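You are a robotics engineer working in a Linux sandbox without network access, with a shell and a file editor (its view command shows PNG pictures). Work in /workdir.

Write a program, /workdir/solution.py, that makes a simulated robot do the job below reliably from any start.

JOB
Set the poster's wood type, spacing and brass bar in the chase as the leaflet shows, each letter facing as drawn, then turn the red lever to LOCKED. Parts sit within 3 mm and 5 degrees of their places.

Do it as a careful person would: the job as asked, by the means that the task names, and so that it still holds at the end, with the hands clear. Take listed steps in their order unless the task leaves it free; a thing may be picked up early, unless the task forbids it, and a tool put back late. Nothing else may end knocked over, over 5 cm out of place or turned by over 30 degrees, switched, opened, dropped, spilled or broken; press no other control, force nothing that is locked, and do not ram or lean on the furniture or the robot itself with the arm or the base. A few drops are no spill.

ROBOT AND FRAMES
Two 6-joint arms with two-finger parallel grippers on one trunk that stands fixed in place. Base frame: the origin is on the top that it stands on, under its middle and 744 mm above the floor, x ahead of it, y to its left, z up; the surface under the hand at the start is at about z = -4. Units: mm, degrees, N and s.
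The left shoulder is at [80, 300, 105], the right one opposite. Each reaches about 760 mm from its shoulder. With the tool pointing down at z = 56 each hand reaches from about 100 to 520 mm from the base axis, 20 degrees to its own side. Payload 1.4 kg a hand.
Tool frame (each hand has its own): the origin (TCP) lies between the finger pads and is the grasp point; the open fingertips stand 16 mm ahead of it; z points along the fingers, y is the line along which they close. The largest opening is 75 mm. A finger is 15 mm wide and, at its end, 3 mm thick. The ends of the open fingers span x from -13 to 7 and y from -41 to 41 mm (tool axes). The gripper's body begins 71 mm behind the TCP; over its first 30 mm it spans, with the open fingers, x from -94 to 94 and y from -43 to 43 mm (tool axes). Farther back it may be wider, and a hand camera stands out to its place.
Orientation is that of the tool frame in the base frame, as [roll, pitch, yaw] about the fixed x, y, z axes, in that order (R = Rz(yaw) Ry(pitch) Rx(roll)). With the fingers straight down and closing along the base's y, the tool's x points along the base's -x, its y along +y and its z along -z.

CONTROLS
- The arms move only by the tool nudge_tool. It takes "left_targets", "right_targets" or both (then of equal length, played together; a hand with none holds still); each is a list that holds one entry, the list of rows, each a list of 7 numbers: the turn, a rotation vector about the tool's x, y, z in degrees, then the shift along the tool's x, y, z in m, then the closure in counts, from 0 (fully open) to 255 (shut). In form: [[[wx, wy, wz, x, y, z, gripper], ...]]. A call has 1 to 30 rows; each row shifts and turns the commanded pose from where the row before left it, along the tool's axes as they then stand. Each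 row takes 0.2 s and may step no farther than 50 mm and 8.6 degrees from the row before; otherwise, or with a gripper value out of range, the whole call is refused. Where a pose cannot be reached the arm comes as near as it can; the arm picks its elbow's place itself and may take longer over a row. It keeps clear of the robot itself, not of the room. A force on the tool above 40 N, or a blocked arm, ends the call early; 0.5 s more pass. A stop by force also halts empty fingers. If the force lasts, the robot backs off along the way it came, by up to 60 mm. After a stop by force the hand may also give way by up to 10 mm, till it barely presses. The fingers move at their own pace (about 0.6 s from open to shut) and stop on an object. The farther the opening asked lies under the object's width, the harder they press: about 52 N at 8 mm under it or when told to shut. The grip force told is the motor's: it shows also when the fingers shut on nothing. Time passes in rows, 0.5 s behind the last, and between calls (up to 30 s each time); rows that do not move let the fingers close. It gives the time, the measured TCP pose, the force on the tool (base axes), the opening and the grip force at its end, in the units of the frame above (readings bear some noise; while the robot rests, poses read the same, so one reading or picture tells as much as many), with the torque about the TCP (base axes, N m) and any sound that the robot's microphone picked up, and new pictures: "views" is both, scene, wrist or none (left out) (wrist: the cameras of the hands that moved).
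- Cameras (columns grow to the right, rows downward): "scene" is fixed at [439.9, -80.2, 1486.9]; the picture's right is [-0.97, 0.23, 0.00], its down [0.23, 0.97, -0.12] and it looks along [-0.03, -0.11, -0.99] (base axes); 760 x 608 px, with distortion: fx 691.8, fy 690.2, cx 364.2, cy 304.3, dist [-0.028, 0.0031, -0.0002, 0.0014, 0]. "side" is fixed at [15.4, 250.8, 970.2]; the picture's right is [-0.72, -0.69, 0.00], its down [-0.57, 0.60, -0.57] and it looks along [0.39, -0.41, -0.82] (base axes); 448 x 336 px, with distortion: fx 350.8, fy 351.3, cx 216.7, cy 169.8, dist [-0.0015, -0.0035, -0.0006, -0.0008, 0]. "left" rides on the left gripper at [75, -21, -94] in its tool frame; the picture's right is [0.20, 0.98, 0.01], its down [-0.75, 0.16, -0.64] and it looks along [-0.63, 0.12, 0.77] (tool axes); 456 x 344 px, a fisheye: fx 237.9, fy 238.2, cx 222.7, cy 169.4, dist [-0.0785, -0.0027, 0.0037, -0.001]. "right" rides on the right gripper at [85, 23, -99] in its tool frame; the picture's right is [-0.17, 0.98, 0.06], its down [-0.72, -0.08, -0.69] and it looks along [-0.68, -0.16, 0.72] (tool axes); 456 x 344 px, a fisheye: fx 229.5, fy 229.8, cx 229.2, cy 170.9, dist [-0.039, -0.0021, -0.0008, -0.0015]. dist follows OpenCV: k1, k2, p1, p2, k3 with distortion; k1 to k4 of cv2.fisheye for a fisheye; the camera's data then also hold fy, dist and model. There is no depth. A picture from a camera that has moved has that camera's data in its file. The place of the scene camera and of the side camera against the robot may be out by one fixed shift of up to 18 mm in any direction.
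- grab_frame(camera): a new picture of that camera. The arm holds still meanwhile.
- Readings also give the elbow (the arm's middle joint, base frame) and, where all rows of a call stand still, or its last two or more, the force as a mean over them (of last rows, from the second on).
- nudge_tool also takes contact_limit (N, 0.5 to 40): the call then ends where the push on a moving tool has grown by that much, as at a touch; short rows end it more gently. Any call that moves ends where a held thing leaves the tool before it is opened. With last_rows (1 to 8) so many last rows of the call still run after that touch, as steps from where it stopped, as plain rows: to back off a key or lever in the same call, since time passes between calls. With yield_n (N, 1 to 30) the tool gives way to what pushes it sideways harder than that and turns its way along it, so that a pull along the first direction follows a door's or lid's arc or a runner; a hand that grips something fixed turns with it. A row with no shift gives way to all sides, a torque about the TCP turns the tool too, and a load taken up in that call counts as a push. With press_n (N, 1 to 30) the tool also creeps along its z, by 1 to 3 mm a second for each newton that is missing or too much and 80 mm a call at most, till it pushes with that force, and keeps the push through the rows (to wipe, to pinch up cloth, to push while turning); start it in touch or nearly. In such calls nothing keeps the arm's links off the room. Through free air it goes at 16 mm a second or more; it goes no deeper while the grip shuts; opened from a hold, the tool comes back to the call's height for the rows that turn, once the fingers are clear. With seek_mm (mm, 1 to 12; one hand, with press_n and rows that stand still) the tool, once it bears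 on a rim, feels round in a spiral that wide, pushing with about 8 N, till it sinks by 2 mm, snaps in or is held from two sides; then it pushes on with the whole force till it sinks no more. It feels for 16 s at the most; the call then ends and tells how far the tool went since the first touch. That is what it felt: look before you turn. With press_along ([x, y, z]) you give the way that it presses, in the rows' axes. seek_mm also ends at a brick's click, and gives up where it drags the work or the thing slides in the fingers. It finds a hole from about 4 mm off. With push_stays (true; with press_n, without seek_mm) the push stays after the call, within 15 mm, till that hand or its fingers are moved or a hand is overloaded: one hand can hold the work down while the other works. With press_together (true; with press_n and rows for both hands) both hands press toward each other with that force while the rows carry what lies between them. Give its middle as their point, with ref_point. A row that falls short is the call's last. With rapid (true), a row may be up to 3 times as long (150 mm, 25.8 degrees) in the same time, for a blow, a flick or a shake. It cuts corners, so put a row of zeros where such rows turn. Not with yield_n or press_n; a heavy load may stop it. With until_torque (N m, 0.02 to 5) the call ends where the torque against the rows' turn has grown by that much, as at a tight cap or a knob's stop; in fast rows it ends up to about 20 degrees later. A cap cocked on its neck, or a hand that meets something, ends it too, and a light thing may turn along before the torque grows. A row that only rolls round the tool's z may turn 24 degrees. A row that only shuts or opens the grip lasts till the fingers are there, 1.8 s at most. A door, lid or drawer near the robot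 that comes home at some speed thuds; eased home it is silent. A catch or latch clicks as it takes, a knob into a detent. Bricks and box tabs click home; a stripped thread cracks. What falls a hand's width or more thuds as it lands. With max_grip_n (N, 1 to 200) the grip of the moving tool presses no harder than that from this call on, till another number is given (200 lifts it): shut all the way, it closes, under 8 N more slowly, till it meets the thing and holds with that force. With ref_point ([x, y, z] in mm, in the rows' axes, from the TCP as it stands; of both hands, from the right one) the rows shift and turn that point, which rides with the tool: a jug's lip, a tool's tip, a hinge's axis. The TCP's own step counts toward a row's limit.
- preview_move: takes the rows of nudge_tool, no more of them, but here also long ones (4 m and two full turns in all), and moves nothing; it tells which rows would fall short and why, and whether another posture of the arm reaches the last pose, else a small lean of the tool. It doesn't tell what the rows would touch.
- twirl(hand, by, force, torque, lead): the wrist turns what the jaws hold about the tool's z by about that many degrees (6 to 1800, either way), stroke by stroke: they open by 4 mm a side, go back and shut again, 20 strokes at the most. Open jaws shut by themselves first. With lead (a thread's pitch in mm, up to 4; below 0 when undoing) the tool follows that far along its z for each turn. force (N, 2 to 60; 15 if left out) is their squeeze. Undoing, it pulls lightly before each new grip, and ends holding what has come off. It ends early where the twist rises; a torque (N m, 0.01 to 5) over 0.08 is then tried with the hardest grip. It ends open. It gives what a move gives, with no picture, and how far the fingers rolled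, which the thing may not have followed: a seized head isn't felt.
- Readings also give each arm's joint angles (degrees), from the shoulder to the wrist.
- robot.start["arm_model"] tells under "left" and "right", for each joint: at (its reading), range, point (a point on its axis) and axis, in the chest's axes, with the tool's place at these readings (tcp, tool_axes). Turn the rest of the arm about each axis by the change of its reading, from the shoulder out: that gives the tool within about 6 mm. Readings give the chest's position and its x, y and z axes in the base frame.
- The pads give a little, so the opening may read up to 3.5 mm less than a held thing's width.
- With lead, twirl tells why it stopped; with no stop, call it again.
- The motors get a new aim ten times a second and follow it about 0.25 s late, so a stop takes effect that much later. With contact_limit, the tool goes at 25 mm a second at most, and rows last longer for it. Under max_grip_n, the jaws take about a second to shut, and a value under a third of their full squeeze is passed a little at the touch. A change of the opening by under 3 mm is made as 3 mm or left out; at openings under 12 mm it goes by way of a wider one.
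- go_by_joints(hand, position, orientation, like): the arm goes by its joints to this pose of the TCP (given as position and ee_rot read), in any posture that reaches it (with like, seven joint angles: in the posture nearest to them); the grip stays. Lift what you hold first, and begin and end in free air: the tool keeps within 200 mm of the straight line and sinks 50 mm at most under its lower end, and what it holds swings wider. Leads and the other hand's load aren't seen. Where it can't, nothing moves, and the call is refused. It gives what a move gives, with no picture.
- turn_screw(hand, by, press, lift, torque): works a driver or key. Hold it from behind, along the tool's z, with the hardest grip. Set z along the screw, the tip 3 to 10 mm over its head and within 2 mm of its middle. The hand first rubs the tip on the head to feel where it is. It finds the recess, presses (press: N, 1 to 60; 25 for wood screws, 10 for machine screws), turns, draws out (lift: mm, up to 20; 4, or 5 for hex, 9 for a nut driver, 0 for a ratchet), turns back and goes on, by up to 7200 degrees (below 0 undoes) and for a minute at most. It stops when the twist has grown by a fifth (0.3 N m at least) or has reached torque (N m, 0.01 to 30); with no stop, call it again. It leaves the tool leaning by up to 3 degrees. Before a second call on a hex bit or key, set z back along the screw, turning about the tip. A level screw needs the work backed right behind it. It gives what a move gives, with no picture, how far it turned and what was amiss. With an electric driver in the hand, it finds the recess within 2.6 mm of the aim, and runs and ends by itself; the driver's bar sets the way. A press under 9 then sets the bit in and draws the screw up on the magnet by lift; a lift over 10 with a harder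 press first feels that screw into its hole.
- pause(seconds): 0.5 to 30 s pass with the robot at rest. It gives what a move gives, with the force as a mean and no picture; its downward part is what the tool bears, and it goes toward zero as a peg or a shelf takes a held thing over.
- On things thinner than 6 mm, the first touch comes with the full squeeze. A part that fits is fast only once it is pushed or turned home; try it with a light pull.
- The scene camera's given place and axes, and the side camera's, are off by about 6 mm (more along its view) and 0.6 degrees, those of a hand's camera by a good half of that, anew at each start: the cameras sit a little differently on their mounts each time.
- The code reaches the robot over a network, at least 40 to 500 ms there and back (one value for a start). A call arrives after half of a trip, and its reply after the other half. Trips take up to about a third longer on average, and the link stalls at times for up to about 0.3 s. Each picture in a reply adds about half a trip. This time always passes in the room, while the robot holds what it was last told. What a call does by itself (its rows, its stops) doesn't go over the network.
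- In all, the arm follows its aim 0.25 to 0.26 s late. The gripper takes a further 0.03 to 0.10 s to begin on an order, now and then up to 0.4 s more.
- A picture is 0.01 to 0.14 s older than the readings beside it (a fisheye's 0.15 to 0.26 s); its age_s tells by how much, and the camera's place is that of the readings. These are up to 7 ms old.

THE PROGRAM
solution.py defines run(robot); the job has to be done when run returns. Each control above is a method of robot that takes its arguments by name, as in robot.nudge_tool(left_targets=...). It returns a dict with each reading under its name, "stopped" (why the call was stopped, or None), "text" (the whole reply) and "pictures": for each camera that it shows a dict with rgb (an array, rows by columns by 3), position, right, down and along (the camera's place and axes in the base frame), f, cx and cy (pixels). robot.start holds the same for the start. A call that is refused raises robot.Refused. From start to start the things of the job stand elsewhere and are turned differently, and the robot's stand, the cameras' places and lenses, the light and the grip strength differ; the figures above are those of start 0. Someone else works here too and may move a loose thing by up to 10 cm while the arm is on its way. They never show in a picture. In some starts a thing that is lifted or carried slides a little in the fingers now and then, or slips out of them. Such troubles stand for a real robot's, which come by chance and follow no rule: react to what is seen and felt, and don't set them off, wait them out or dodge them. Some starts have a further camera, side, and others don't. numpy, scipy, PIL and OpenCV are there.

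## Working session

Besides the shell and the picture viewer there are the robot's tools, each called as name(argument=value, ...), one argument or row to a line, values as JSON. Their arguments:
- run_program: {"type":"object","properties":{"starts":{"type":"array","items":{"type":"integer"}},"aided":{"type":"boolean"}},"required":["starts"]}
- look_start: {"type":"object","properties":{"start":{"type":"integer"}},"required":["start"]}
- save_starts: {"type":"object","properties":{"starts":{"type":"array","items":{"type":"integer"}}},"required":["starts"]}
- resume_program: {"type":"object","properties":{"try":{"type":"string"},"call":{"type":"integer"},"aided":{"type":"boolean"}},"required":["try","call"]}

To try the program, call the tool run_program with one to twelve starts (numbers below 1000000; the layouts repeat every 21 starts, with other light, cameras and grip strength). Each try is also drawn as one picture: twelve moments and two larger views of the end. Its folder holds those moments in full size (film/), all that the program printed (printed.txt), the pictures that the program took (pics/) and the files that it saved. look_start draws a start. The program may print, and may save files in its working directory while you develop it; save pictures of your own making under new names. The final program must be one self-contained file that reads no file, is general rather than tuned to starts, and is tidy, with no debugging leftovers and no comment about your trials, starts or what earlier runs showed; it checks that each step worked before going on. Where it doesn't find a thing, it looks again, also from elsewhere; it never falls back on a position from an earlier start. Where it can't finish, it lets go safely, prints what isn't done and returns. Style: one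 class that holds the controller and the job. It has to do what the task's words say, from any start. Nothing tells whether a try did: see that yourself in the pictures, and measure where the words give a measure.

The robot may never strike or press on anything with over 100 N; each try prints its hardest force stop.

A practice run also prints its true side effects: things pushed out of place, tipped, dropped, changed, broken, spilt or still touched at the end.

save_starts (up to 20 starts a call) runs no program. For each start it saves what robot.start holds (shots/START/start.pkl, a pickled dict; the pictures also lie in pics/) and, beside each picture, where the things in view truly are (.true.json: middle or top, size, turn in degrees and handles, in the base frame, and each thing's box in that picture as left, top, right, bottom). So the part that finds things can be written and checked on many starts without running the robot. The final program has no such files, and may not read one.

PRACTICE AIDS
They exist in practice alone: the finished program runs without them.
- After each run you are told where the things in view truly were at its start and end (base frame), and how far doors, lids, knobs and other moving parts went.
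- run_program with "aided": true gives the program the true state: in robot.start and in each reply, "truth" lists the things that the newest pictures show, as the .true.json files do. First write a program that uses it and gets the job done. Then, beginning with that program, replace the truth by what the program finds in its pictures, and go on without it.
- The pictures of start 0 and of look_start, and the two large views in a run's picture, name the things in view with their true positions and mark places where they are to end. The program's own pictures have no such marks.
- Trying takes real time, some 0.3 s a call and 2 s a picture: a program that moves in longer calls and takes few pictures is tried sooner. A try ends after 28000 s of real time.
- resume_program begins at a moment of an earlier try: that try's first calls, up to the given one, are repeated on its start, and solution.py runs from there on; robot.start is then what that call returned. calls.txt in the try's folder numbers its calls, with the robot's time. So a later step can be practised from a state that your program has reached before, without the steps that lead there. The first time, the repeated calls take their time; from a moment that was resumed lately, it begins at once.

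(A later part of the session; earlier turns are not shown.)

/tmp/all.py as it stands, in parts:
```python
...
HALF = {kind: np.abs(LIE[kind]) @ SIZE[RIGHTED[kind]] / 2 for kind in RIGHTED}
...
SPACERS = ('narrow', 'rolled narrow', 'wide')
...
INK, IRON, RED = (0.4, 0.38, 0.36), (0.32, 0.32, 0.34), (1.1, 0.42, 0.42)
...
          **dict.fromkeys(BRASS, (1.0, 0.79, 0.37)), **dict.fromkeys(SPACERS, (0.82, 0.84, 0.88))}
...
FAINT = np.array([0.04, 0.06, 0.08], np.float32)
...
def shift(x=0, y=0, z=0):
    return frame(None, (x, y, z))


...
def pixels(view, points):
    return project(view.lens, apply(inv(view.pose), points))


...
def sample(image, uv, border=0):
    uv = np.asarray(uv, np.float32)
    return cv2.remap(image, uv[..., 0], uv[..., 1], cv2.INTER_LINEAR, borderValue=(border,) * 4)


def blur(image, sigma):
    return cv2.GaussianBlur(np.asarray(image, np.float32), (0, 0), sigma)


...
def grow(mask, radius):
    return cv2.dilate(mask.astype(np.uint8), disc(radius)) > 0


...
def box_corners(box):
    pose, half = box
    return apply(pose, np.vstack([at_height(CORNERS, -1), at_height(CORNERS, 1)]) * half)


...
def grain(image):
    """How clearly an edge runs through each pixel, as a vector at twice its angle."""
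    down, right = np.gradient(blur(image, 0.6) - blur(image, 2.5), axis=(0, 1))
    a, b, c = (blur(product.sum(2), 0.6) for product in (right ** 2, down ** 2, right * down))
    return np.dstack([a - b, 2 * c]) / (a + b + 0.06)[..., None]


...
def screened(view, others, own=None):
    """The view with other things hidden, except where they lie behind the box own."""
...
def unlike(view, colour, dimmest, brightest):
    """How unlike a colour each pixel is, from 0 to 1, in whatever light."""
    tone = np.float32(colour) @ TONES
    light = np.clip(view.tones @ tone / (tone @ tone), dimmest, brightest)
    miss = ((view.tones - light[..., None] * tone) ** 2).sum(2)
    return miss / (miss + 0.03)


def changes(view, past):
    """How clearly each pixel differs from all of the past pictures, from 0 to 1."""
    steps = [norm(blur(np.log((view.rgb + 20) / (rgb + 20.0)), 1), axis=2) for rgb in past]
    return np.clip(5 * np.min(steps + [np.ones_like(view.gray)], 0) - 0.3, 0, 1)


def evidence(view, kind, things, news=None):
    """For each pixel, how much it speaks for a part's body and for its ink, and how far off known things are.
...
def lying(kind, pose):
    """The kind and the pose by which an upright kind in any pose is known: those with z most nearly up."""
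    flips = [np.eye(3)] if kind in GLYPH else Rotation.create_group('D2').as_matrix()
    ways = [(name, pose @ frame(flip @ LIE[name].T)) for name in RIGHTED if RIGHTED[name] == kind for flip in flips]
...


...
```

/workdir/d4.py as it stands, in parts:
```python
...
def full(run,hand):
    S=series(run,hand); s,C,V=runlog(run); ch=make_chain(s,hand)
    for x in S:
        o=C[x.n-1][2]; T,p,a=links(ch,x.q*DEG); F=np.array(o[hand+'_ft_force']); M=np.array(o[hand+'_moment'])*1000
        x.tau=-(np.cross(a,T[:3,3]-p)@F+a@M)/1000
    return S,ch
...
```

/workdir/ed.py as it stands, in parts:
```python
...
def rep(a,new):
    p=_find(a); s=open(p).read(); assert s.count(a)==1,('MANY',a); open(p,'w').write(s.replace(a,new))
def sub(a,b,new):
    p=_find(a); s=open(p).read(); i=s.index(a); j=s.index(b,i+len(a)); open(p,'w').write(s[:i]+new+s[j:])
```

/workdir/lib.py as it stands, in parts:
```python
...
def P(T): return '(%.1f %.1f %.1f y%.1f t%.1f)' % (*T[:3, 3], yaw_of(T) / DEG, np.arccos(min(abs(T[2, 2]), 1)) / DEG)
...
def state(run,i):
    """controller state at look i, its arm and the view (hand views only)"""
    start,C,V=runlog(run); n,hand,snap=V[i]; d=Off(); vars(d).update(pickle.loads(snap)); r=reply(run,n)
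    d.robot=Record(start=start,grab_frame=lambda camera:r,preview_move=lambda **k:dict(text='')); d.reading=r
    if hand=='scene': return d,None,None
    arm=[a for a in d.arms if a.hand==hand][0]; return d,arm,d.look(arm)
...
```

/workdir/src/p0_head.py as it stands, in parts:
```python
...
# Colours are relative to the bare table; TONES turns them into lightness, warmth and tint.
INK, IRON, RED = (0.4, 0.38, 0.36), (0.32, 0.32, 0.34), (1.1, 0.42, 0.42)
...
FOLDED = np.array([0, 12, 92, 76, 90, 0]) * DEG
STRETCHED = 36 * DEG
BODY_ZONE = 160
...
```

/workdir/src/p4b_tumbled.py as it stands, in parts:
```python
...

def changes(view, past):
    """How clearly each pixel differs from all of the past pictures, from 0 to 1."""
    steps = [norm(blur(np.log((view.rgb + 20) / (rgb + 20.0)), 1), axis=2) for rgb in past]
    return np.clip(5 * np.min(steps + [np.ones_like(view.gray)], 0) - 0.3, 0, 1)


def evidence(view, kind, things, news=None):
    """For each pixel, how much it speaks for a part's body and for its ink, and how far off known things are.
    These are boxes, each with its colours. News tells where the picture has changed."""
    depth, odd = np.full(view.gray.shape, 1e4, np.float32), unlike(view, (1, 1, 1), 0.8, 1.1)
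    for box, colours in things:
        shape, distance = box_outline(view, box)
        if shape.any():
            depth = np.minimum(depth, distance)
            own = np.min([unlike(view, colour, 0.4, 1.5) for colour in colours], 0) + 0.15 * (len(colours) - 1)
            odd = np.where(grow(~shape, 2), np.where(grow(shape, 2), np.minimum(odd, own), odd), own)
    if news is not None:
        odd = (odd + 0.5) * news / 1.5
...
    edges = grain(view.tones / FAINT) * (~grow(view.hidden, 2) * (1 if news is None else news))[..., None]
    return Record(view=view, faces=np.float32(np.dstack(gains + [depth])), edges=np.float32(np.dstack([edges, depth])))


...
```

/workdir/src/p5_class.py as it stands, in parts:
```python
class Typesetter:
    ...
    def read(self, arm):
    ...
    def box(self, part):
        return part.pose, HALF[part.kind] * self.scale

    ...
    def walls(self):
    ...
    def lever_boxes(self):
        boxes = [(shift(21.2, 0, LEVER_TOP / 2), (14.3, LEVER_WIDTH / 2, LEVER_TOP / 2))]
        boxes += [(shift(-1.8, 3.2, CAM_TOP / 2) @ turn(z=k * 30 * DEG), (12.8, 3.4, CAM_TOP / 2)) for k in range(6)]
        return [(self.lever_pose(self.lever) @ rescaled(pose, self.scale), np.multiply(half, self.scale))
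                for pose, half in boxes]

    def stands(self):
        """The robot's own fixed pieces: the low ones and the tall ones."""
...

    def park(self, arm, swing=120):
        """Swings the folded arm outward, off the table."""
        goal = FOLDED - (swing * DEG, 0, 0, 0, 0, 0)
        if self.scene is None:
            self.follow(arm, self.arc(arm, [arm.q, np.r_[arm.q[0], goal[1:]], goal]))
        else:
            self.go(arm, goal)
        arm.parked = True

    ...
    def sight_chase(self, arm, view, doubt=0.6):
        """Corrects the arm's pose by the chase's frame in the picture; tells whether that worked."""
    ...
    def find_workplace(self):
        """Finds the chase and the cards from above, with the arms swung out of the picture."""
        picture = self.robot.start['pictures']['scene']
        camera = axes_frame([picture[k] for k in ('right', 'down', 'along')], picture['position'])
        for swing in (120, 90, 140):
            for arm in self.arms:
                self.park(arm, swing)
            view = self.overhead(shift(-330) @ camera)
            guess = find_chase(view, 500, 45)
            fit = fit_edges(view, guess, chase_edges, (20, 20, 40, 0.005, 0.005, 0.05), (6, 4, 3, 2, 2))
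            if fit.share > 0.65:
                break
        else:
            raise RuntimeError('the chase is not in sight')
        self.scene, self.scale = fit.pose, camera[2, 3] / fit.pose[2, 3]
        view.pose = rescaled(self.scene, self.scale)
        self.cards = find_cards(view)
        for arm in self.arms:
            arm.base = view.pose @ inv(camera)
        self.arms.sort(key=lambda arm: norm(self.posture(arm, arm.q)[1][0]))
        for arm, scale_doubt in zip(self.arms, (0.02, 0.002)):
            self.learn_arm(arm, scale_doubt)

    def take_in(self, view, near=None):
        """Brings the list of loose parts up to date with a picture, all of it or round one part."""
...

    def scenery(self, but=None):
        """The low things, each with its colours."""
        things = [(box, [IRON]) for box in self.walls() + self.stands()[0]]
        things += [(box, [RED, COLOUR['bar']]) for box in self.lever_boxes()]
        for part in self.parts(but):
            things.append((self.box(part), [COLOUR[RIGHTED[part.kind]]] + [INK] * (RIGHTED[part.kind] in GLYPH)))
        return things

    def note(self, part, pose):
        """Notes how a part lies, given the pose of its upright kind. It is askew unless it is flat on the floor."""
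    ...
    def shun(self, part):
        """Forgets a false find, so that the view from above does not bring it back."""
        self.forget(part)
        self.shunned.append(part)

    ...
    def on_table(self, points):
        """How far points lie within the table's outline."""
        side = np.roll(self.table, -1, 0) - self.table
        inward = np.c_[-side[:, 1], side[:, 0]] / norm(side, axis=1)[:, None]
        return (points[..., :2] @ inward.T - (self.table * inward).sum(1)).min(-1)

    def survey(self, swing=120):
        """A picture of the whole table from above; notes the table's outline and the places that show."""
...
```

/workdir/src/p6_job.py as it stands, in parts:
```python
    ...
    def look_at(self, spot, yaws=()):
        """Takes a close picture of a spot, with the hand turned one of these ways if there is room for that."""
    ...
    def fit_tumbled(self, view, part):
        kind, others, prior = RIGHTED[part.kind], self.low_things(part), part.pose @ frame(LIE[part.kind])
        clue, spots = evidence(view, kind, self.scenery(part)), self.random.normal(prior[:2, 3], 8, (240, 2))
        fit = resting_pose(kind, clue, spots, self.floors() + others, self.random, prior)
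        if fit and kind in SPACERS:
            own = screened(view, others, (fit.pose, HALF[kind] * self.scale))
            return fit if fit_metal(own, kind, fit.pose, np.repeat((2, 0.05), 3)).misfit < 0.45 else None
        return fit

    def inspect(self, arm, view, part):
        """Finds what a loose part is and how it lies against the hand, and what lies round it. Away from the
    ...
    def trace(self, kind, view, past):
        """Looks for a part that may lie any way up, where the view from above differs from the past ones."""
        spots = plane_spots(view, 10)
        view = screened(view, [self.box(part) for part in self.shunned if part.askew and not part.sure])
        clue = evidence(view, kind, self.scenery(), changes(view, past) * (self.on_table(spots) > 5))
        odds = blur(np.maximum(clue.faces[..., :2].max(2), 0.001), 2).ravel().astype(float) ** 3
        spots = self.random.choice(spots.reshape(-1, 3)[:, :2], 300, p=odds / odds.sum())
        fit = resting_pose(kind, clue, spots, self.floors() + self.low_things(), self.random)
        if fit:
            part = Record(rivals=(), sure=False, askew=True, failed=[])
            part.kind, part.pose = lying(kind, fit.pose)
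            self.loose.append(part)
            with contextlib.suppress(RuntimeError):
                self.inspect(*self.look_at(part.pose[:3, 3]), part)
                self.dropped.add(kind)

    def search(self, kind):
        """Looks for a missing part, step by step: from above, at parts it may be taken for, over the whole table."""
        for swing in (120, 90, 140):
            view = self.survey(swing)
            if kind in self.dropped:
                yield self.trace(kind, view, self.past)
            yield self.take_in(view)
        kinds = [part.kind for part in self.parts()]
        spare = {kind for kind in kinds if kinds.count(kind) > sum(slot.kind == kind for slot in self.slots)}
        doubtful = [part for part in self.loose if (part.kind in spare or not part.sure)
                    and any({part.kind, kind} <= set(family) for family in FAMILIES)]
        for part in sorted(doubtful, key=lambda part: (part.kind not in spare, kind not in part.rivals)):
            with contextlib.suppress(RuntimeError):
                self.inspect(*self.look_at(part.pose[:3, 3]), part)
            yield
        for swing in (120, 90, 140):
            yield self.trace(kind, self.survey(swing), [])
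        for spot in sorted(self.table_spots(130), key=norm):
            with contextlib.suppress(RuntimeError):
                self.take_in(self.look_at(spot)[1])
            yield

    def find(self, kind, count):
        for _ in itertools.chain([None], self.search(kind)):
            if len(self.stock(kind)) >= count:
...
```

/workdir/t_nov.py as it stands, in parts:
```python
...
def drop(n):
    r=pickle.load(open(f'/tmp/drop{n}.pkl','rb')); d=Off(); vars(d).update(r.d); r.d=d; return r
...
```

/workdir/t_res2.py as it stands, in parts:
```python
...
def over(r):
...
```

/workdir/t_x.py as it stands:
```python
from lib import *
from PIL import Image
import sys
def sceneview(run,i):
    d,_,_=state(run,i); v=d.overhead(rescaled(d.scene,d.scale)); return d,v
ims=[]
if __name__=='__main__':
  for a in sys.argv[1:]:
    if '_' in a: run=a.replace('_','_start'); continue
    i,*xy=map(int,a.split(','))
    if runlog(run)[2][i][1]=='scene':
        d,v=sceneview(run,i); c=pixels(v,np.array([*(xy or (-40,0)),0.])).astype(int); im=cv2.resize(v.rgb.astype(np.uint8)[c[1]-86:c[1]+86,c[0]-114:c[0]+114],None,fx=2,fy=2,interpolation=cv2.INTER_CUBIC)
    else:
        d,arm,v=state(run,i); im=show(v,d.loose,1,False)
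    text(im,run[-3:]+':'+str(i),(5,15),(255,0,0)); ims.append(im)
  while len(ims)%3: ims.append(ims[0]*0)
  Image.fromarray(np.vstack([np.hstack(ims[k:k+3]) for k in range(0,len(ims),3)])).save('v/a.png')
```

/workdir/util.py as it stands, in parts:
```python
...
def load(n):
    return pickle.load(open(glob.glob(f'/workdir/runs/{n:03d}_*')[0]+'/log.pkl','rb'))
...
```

```bash
cd /workdir && export OMP_NUM_THREADS=1; python3 - <<'E'
from ed import *
rep('''    gains = [(odd - unlike(view, colour, 0.4, 1.9)) * ~view.hidden for colour in (COLOUR[kind], INK)]
    edges = grain(view.tones / FAINT) * (~grow(view.hidden, 2) * (1 if news is None else news))[..., None]
    return Record(view=view, faces=np.float32(np.dstack(gains + [depth])), edges=np.float32(np.dstack([edges, depth])))''',
'''    gains = np.dstack([odd - unlike(view, colour, 0.4, 1.9) for colour in (COLOUR[kind], INK)])
    edges = grain(view.tones / FAINT) * (~grow(view.hidden, 2) * news)[..., None]
    if kind in SPACERS:
        gains, edges = np.minimum(np.maximum(gains, (odd - unlike(view, WHITE, 0.6, 1.9))[..., None]), 0.3), 2 * edges
    return Record(view=view, faces=np.float32(np.dstack([gains * ~view.hidden[..., None], depth])),
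                  edges=np.float32(np.dstack([edges, depth])))''')
rep('''def evidence(view, kind, things, news=None):
    """For each pixel, how much it speaks for a part's body and for its ink, and how far off known things are.
    These are boxes, each with its colours. News tells where the picture has changed."""
    depth, odd = np.full(view.gray.shape, 1e4, np.float32), unlike(view, (1, 1, 1), 0.8, 1.1)''','''def evidence(view, kind, things, past=()):
    """For each pixel, how much it speaks for a part's body, ink and edges, and how far off the known things are.
    These are boxes, each with its colours. What a past picture shows too doesn't count. Steel goes by its edges."""
    depth, odd, news = np.full(view.gray.shape, 1e4, np.float32), unlike(view, WHITE, 0.8, 1.1), 1''')
rep('''    if news is not None:
        odd = (odd + 0.5) * news / 1.5
''','''    if past:
        change = np.min([norm(blur(np.log((view.rgb + 20) / (rgb + 20.0)), 1), axis=2) for rgb in past], 0)
        news = np.clip(5 * change - 0.3, 0, 1)
        odd, news = (odd + 0.5) * news / 1.5, cv2.dilate(news, None)
''')
sub("def changes(view","def evidence","")
rep("INK, IRON, RED = ","WHITE, INK, IRON, RED = (1, 1, 1), ")
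rep('''        things = [(box, [IRON]) for box in self.walls() + self.stands()[0]]
        things += [(box, [RED, COLOUR['bar']]) for box in self.lever_boxes()]''','''        things = [(box, [IRON]) for box in self.walls()] + [(box, [RED, COLOUR['bar']]) for box in self.lever_boxes()]''')
sub('''    def scenery(self''','''        things = [(box, [IRON])''','''    def clue(self, view, kind, but=None, past=()):
        """A picture's evidence for a part, with the robot's stands masked and the other things allowed for."""
''')
rep('''        return things

    def note''','''        return evidence(screened(view, [(pose, half + 8) for pose, half in self.stands()[0]]), kind, things, past)

    def note''')
rep("clue, spots = evidence(view, kind, self.scenery(part)), self","clue, spots = self.clue(view, kind, part), self")
sub('''        view = screened(view, [self.box(part) for part in self.shunned''','''        odds = ''','''        view = screened(view, [self.box(part) for part in self.shunned if part.askew and not past])
        view.hidden |= self.on_table(spots) < 5
        clue = self.clue(view, kind, past=past)
''')
rep('''            with contextlib.suppress(RuntimeError):
                self.inspect(*self.look_at(part.pose[:3, 3]), part)
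                self.dropped.add(kind)
''','''            try:
                self.inspect(*self.look_at(part.pose[:3, 3], self.random.uniform(0, 360, 3)), part)
                self.dropped.add(kind)
            except RuntimeError:
                self.shun(part)
''')
rep('''        for swing in (120, 90, 140):
            yield self.trace(kind, self.survey(swing), [])
''','')
rep('''                self.take_in(self.look_at(spot)[1])
            yield
''','''                self.take_in(self.look_at(spot)[1])
            yield
        for swing in SWINGS:
            yield self.trace(kind, self.survey(swing), [])
''')
for f in ('src/p5_class.py','src/p6_job.py'):
    s=open(f).read().replace('in (120, 90, 140)','in SWINGS').replace('swing=120','swing=SWINGS[0]'); open(f,'w').write(s)
rep("STRETCHED = ","SWINGS = (120, 90, 140)\nSTRETCHED = ")
E
python3 chk.py 1
cat > t_st.py <<'E'
from t_res import *
from t_x import *
import lib
OV=pickle.load(open('/tmp/over.pkl','rb'))
_l=lib.likeness; S=[0]
def lk(*a): s=_l(*a); S[0]=s.max(); return s
lib.likeness=lk
_m=lib.fit_metal; M=[0]
def fm(*a): s=_m(*a); M[0]=s.misfit; return s
lib.fit_metal=fm
def close(d,v,kind,p0,tag):
    part=Record(); part.kind,part.pose=lying(kind,p0); M[0]=9; f=d.fit_tumbled(v,part)
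    print(tag,kind,'%.0f/%.0f'%(S[0],1.2*np.sort(HALF[kind])[1:].prod()),'mis %.2f'%M[0],f and P(lying(kind,f.pose)[1]))
d,arm,v=state('040_start310',76); d.sight_chase(arm,v); p=d.loose.pop(); close(d,v,'wide',p.pose,'310')
for k,xy in (('narrow',(-135,50)),('wide',(-100,55)),('narrow',(-100,70)),('wide',(0,150)),('narrow',(60,140))): close(d,v,k,shift(*xy,10),'FALSE')
d,arm,v=state('040_start310',88); p=d.loose.pop(); close(d,v,'wide',p.pose,'FALSE')
for n in (0,8,12,45,46):
    r=drop(n); d=r.d; d.shunned=[]
    def la(*a): raise RuntimeError
    d.look_at=la; v=screened(r.v,d.cards+d.stands()[1]); d.trace(r.kind,v,r.hist[:1]+r.hist[-3:]); print(n,'over %.0f'%S[0],[P(p.pose) for p in d.shunned],P(OV[n][0][0]))
    for v in r.views:
        uv=pixels(v,box_corners((OV[n][0][0],HALF[r.kind])))
        if sample(v.hidden.astype(np.float32),uv[None],1).mean()<0.13: close(d,v,r.kind,OV[n][0][0],n)
E
python3 t_st.py
```

```text
unused ['__init__']
long []
310 wide 1253/539 mis 0.08 (16.7 61.1 17.1 y24.9 t23.4)
FALSE narrow 565/199 mis 0.12 (-122.2 50.6 25.2 y0.1 t43.4)
FALSE wide 406/539 mis 9.00 None
FALSE narrow 369/199 mis 0.82 None
FALSE wide 299/539 mis 9.00 None
FALSE narrow 141/199 mis 9.00 None
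FALSE wide 539/539 mis 0.06 (-238.0 -17.4 12.9 y-89.2 t11.6)
0 over 639 ['(21.6 123.1 2.2 y58.7 t0.4)'] (19.8 122.6 2.2 y-117.3 t0.2)
0 narrow 820/199 mis 0.10 (21.4 124.3 2.6 y60.1 t6.4)
0 narrow 975/199 mis 0.02 (23.6 124.0 2.0 y59.2 t3.3)
8 over 551 ['(0.8 296.8 2.0 y178.9 t0.8)'] (0.6 296.5 2.2 y-1.2 t3.3)
12 over 1498 ['(102.3 -24.5 31.5 y-61.9 t0.5)'] (101.6 -24.1 32.0 y-64.7 t0.7)
12 wide 1381/539 mis 0.03 (104.4 -25.6 28.5 y118.8 t0.0)
12 wide 1684/539 mis 0.02 (102.5 -23.7 28.9 y118.9 t10.1)
12 wide 1694/539 mis 0.04 (102.9 -24.8 29.2 y117.8 t2.1)
45 over 862 ['(-39.2 -395.8 2.1 y-134.0 t0.1)'] (-39.2 -395.8 2.1 y-134.0 t0.1)
45 narrow 930/199 mis 0.08 (-40.0 -400.2 1.5 y45.8 t0.1)
45 narrow 808/199 mis 0.12 (-38.7 -403.1 1.9 y44.6 t1.5)
46 over 1468 ['(-67.0 -367.5 10.1 y-45.0 t20.6)'] (-67.6 -366.7 9.2 y-45.6 t18.8)
46 wide 1313/539 mis 0.14 (-69.2 -373.3 10.0 y-46.2 t20.9)
46 wide 1458/539 mis 0.10 (-67.4 -371.4 10.2 y-45.6 t20.6)
```

```bash
cd /workdir && wc -l src/*.py && cat src/p4b_tumbled.py && cat build.sh
```

```text
   109 src/p0_head.py
   204 src/p1_geometry.py
   127 src/p2_edges.py
    28 src/p3_cards.py
   313 src/p4_parts.py
   112 src/p4b_tumbled.py
   570 src/p5_class.py
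   796 src/p6_job.py
     4 src/p9_tail.py
  2263 total
# ------------------------------------------- parts that may lie any way up


@functools.lru_cache(maxsize=None)
def surface(kind):
    """Points on a part's faces, with their normals by area and their ink; points on its edges, with their runs."""
    half, counts = HALF[kind], np.ceil(HALF[kind] / 2.2).astype(int)
    marks = [np.r_[-1, (np.arange(n) + 0.5) * 2 / n - 1, 1] for n in counts]
    grid = np.array(list(itertools.product(*marks)))
    outward, points = np.trunc(grid), grid * half
    face, edge = (np.abs(outward).sum(1) == k for k in (1, 2))
    inked = np.array([sum(cv2.pointPolygonTest(np.float32(ring), tuple(point[:2]), False) > 0
                          for ring in GLYPH.get(kind, ())) == 1 for point in points]) & (grid[:, 2] == 1)
    points[~inked, 2] = np.minimum(points[~inked, 2], half[2] - RELIEF * (kind in GLYPH))
    sides = 2 * half / counts
    return Record(points=points[outward.any(1)], faces=points[face], normals=outward[face] * sides.prod() / sides,
                  inked=inked[face], edges=points[edge], outward=outward[edge], runs=(outward[edge] == 0) * sides)


def unlike(view, colour, dimmest, brightest):
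    """How unlike a colour each pixel is, from 0 to 1, in whatever light."""
    tone = np.float32(colour) @ TONES
    light = np.clip(view.tones @ tone / (tone @ tone), dimmest, brightest)
    miss = ((view.tones - light[..., None] * tone) ** 2).sum(2)
    return miss / (miss + 0.03)


def evidence(view, kind, things, past=()):
    """For each pixel, how much it speaks for a part's body, ink and edges, and how far off the known things are.
    These are boxes, each with its colours. What a past picture shows too doesn't count. Steel goes by its edges."""
    depth, odd, news = np.full(view.gray.shape, 1e4, np.float32), unlike(view, WHITE, 0.8, 1.1), 1
    for box, colours in things:
        shape, distance = box_outline(view, box)
        if shape.any():
            depth = np.minimum(depth, distance)
            own = np.min([unlike(view, colour, 0.4, 1.5) for colour in colours], 0) + 0.15 * (len(colours) - 1)
            odd = np.where(grow(~shape, 2), np.where(grow(shape, 2), np.minimum(odd, own), odd), own)
    if past:
        change = np.min([norm(blur(np.log((view.rgb + 20) / (rgb + 20.0)), 1), axis=2) for rgb in past], 0)
        news = np.clip(5 * change - 0.3, 0, 1)
        odd, news = (odd + 0.5) * news / 1.5, cv2.dilate(news, None)
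    gains = np.dstack([odd - unlike(view, colour, 0.4, 1.9) for colour in (COLOUR[kind], INK)])
    edges = grain(view.tones / FAINT) * (~grow(view.hidden, 2) * news)[..., None]
    if kind in SPACERS:
        gains, edges = np.minimum(np.maximum(gains, (odd - unlike(view, WHITE, 0.6, 1.9))[..., None]), 0.3), 2 * edges
    return Record(view=view, faces=np.float32(np.dstack([gains * ~view.hidden[..., None], depth])),
                  edges=np.float32(np.dstack([edges, depth])))


def likeness(clue, kind, turns, places):
    """How well each of many poses of a part suits the evidence of one picture."""
    view, shape = clue.view, surface(kind)
    R, p = np.float32(view.pose[:3, :3].T @ turns), np.float32(apply(inv(view.pose), places) / view.scale)
    eyes = -np.einsum('nij,ni->nj', R, p)

    def look_up(points, image):
        P = np.float32(points) @ R.transpose(0, 2, 1) + p[:, None]
        uv = project(view.lens, P)
        found = sample(image, uv)
        return uv, found, found[..., 2] > norm(P, axis=-1) * view.scale - 4

    _, found, free = look_up(shape.faces, clue.faces)
    areas = np.maximum(eyes @ shape.normals.T - (shape.normals * shape.faces).sum(1), 0) / norm(p, axis=1)[:, None]
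    score = (np.where(shape.inked, found[..., 1], found[..., 0]) * areas * free).sum(1)
    uv, found, free = look_up(shape.edges, clue.edges)
    run = (look_up(shape.edges + shape.runs, clue.edges)[0] - uv) @ (1, 1j) + 1e-6
    along = -(run.conj() ** 2 * (found[..., :2] @ (1, 1j))).real / np.abs(run) ** 2
    free &= ((eyes[:, None] - shape.edges) * shape.outward > 0).any(-1)
    return score + 3 * ((along - 0.3) * np.abs(run) * free).sum(1) * norm(p, axis=1) / view.lens['f']


def resting_pose(kind, clue, spots, supports, random, prior=None):
    """The likeliest pose in which a part rests on the supports near one of the spots, and how far it seems to float;
    None if nothing there is like the part. A prior pose is kept to where the picture allows."""
    ground = np.zeros((1800, 1800), np.float32)
    for corners in sorted(map(box_corners, supports), key=lambda corners: corners[:, 2].max()):
        cv2.fillConvexPoly(ground, cv2.convexHull(np.int32(corners[:, :2] + 900.5)), corners[:, 2].max())
    ground, points = cv2.erode(ground, None), surface(kind).points * clue.view.scale
    states = at_height(spots, 0)
    turns = np.resize(Rotation.create_group('O').as_matrix(), (len(spots), 3, 3))
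    turns = Rotation.from_rotvec(random.uniform(0, 7, (len(spots), 1)) * (0, 0, 1)).as_matrix() @ turns
    if prior is not None:
        turns[:12] = prior[:3, :3]
    for spread, kept in np.geomspace((1, len(spots)), (0.06, 6), 30):
        count = 1500 // len(states)
        steps = random.normal(0, spread * np.array([8, 8, 3, 0.3, 0.3, 0.3]), (len(states), count, 6))
        steps = (steps * (random.random(steps.shape) < 0.6) * (np.arange(count) > 0)[:, None]).reshape(-1, 6)
        states = np.repeat(states, count, 0) + steps[:, :3]
        turns = Rotation.from_rotvec(steps[:, 3:]).as_matrix() @ np.repeat(turns, count, 0)
        turned = points @ turns.transpose(0, 2, 1)
        heights = (sample(ground, turned[..., :2] + states[:, None, :2] + 900) - turned[..., 2]).max(1)
        places = states + heights[:, None] * (0, 0, 1)
        suits = likeness(clue, kind, turns, places)
        scores = suits - 12 * heights - 60 * (states[:, 2] / (1 + clue.view.doubt)) ** 2
        if prior is not None:
            scores -= 60 * np.minimum(((turns - prior[:3, :3]) ** 2).sum((1, 2)), 1)
            scores -= ((states[:, :2] - prior[:2, 3]) ** 2).sum(1) / 4
        best = scores.reshape(-1, count).argmax(1) + np.arange(0, len(scores), count)
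        best = best[np.argsort(-scores[best])[:round(kept)]]
        states, turns = states[best], turns[best]
    if suits[best[0]] < 1.2 * np.sort(HALF[kind])[1:].prod():
        return None
    return Record(pose=frame(turns[0], places[best[0]]), afloat=states[0, 2])


def lying(kind, pose):
    """The kind and the pose by which an upright kind in any pose is known: those with z most nearly up."""
    flips = [np.eye(3)] if kind in GLYPH else Rotation.create_group('D2').as_matrix()
    ways = [(name, pose @ frame(flip @ LIE[name].T)) for name in RIGHTED if RIGHTED[name] == kind for flip in flips]
    return max(ways, key=lambda way: way[1][2, 2] - 0.2 * (way[0] in FALLEN))


#!/bin/bash
cd /workdir; cat src/p*.py dev.py "$@" > solution.py; python3 -m py_compile solution.py
python3 chk.py
```

```bash
cd /workdir && cat src/p0_head.py && cat j_slip.py
```

```text
"""Sets the poster's type, spacing and brass bar in the chase and locks it."""
import contextlib
import functools
import itertools
import re
from types import SimpleNamespace as Record

import cv2
import numpy as np
from numpy.linalg import norm
from scipy.ndimage import gaussian_filter1d, maximum_filter1d
from scipy.optimize import least_squares
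from scipy.spatial.transform import Rotation

DEG = np.pi / 180
JOINTS = [0, 1, 3, 4, 5, 6]
WRIST = (-44, 0, -170)
INNER, WALL, WALL_TOP, WALL_FOOT = np.array([109.05, 72.2]), 16.9, 12.85, -1.3
NORMALS = np.array([[1, 0, 0], [0, 1, 0], [-1, 0, 0], [0, -1, 0.0]])
CORNERS = np.array([[1, -1], [1, 1], [-1, 1], [-1, -1.0]])
EDGE_BIAS = 0.17

# The two cards lean back on stands: width, height and printed patches (middle, height, width, tallness, darkening).
CARD_LEAN = 30 * DEG
CARDS = [(430, 310, [(a, b, 44, 58, 1) for a in (-155, -52, 52, 155) for b in (133, 222)]
          + [(-104, 50, 54, 72, 1), (104, 50, 54, 72, 1), (0, 291, 396, 12, 1)]),
         (254, 317, [(0, 143, 208, 279, 1), (0, 143, 168, 241, -0.3)])]

# Parts: x along the width, y to the top of the letter, z up. A part that lies on another side is a kind of its own,
# turned by its LIE; a fallen one faces x, or down.
WIDTH = {'P': 25.5, 'R': 28.3, 'I': 14.1, 'N': 31.1, 'T': 27, 'F': 22.7, 'A': 32.6, 'M': 39.7, 'Y': 29.7, '9': 24.1}
SIZE = {**{letter: (width, 40, 22) for letter, width in WIDTH.items()},
        'narrow': (16.6, 40, 14.1), 'wide': (44.9, 40, 14.1), 'reglet': (142.8, 12, 14.1), 'bar': (142.8, 12, 14.1)}
SIDES = {'foot': (90, 90), 'right': (90, 0), 'head': (90, 270), 'left': (90, 180), 'face': (180, 0)}
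FALLEN = {**{f'{letter} on its {side}': letter for letter in WIDTH for side in SIDES},
          'narrow on its foot': 'narrow', 'wide on its foot': 'wide', 'wide on its right': 'wide'}
ROLLED = {'rolled ' + kind: kind for kind in ('narrow', 'reglet', 'bar')}
RIGHTED = {**{kind: kind for kind in SIZE}, **FALLEN, **ROLLED}
OTHER_SIDE = {**ROLLED, **{kind: rolled for rolled, kind in ROLLED.items()}}
TURNS = {**{kind: SIDES[kind.split()[-1]] for kind in FALLEN},
         'rolled narrow': (90, 0), 'rolled reglet': (0, 90), 'rolled bar': (0, 90)}
LIE = {kind: Rotation.from_euler('yx', TURNS.get(kind, (0, 0)), degrees=True).as_matrix().round() for kind in RIGHTED}
HALF = {kind: np.abs(LIE[kind]) @ SIZE[RIGHTED[kind]] / 2 for kind in RIGHTED}
BRASS = ('bar', 'rolled bar')
STRIPS = ('reglet', 'rolled reglet') + BRASS
SPACERS = ('narrow', 'rolled narrow', 'wide')
EITHER_WAY = ('I', 'N', *(kind for kind in RIGHTED if RIGHTED[kind] not in WIDTH or kind.endswith('face')))
RELIEF = 2.5
CAP = 19
GLYPH = {
    'I': [[(-6.1, -CAP), (-6.1, CAP), (6.1, CAP), (6.1, -CAP)]],
    'T': [[(-12.4, CAP), (12.4, CAP), (12.4, 11.6), (5.6, 11.6), (5.6, -CAP), (-5.6, -CAP), (-5.6, 11.6),
           (-12.4, 11.6)]],
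    'F': [[(10.4, -CAP), (-0.6, -CAP), (-0.6, -2.3), (-9.3, -2.3), (-9.3, 5.3), (-0.6, 5.3), (-0.6, 11.6),
           (-10.4, 11.6), (-10.4, CAP), (10.4, CAP)]],
    'R': [[(13.4, CAP), (13.4, -CAP), (2.3, -CAP), (2.3, -2.8), (-2.3, -3.2), (-2.3, -CAP), (-13.2, -CAP), (-13, -4),
           (-9, 0.5), (-13, 5), (-13, 13), (-10, 17.5), (-4, CAP)],
          [(-2.3, 4.5), (2.3, 4.5), (2.3, 11.7), (-2.3, 11.7)]],
    'P': [[(12, CAP), (12, -CAP), (1, -CAP), (1, -3.5), (-6, -3), (-11.5, 2), (-12, 12), (-9, 17.5), (-3, CAP)],
          [(-2.5, 4), (1, 4), (1, 11.7), (-2.5, 11.7)]],
    'N': [[(-14.7, -CAP), (-14.7, CAP), (-4.7, CAP), (-4.7, 1), (4.5, CAP), (14.7, CAP), (14.7, -CAP), (4.7, -CAP),
           (4.7, -1), (-4.5, -CAP)]],
    'A': [[(-15.4, -CAP), (-9.3, CAP), (9.3, CAP), (15.4, -CAP), (4.2, -CAP), (3.2, -13), (-3.2, -13), (-4.2, -CAP)],
          [(-2.5, -5.7), (2.5, -5.7), (0, 12)]],
    'M': [[(-19, -CAP), (-19, CAP), (-4, CAP), (0, -1), (4, CAP), (19, CAP), (19, -CAP), (10, -CAP), (10, 6),
           (4, -CAP), (-4, -CAP), (-10, 6), (-10, -CAP)]],
    'Y': [[(-14, CAP), (-3, CAP), (0, 8), (3, CAP), (14, CAP), (5.3, -6), (5.3, -CAP), (-5.3, -CAP), (-5.3, -6)]],
    '9': [[(-11, 11), (-8, 17), (0, CAP), (8, 17), (11, 11), (11, 0), (8, -4.5), (-1.5, -4), (-1.5, -11), (1.5, -11),
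           (2, -7.5), (11, -7.5), (10.5, -14), (6, -18.3), (-3, -CAP), (-8.5, -17), (-11, -11)],
          [(-1.7, 2.5), (1.7, 2.5), (1.7, 11.5), (-1.7, 11.5)]],
}
FAMILIES = (tuple(GLYPH), ('reglet', 'bar'), ('narrow', 'wide'), *((kind,) for kind in ROLLED))

# Colours are relative to the bare table; TONES turns them into lightness, warmth and tint.
WHITE, INK, IRON, RED = (1, 1, 1), (0.4, 0.38, 0.36), (0.32, 0.32, 0.34), (1.1, 0.42, 0.42)
COLOUR = {**dict.fromkeys(GLYPH, (1.02, 0.85, 0.6)), **dict.fromkeys(STRIPS, (0.76, 0.48, 0.37)),
          **dict.fromkeys(BRASS, (1.0, 0.79, 0.37)), **dict.fromkeys(SPACERS, (0.82, 0.84, 0.88))}
GLEAMS, GLARE = (0.65, 0.9, 1.2, 1.9), 1.15
TONES = np.array([[1 / 3, 1 / 3, 1 / 3], [1.5, 0, -1.5], [1, -2, 1]], np.float32).T
FAINT = np.array([0.04, 0.06, 0.08], np.float32)

# The forme from the far wall to the lever; each line from the robot's right to its left.
FORME = [('P', 'R', 'I', 'N', 'T', 'narrow'), ('reglet',), ('F', 'A', 'I', 'R', 'wide'), ('reglet',),
         ('M', 'A', 'Y', 'narrow', '9'), ('bar',)]
SHORT = 11
BED = 5.2
PIVOT, CAM_TOP, LEVER_TOP, LEVER_WIDTH = np.array([-65.2, 0]), 8.2, 18.3, 6.8
OPEN, LOCKED = 120 * DEG, 240 * DEG

# The hand, in the tool's frame (mm). A finger: z, x of its back edge, its thickness.
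FINGER = np.array([(15.5, -3, 2.5), (0, -16, 4.6), (-13, -28, 6.8), (-43, -56, 19.5), (-71, -70, 24)])
FINGER_FRONT = 7.3
PALM = np.array([(-94, y, z) for y in range(-44, 45, 11) for z in (-71, -86, -101)])
PAD = np.array([0.5, 0, 10])
WIDEST = 75
SLACK = np.array([0.18, 0.66, 0.5, 0.35, 0.25, 0.13]) * DEG
BAR_WEIGHT = 2.0
STIFFNESS = np.array([80, 80, 80, 40, 10, 10]) * 1000
TILTS = (0, 10, -10, 20, -20, 28, -28, 36, -33)
RIGHTING = 68 * DEG
PLAY = 0.17 * DEG
FOLDED = np.array([0, 12, 92, 76, 90, 0]) * DEG
SWINGS = (120, 90, 140)
STRETCHED = 36 * DEG
BODY_ZONE = 160
HOVER = 42
MAST_LEAN = 15 * DEG


def job(d):
    rng = np.random.default_rng(int(abs(d.robot.start['pictures']['scene']['position'][0]) * 100) + SEED)
    insert, done = d.insert, set()
    chosen = set(rng.choice(19, DROPS, replace=False, p=np.array([1,1,1,1,1,2.,2,1,1,1,1,2,2,1,2,1,1,1,2]) / 25))
    def rigged(arm, slot):
        k = [s is slot for s in d.slots].index(True); part = arm.load
        if k not in chosen or k in done: return insert(arm, slot)
        done.add(k)
        spot = rng.uniform((-140, -100), (110, 100)) * d.scale
        if rng.random() < .2 and d.loose: spot = min(d.loose, key=lambda p: norm(p.pose[:2, 3])).pose[:2, 3] + rng.normal(0, 14, 2)
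        tools = [shift(*spot, 7) @ turn(z=a) @ inv(part.seat) for a in rng.uniform(0, 7, 12)]
        tool = next((t for t in tools if d.reaches(arm, t, 75, 15)), None)
        if tool is None: return insert(arm, slot)
        d.travel(arm, shift(z=HOVER + rng.uniform(0, 10)) @ tool)
        v = at_height(rng.normal(0, 7, 2), 0); poses = [shift(*v * k) @ arm.aim for k in (-1, -2, -1, 0, 1)]
        rows = d.rows(arm, poses, 0)
        for r in list(rows.values())[0][0][3:]: r[6] = int(max(255 * (1 - (arm.width + 7) / 75), 0))
        d.reading = d.robot.nudge_tool(**rows); d.read(arm); arm.aim = poses[-1]; arm.goal = arm.q
        d.line(arm, shift(z=15) @ d.tool(arm)); d.grip(arm, 0); say('DROP', part.kind, *spot.round(1))
        raise RuntimeError('rigged slip')
    d.insert = rigged
    d.run()
SEED, DROPS = 0, 5
```

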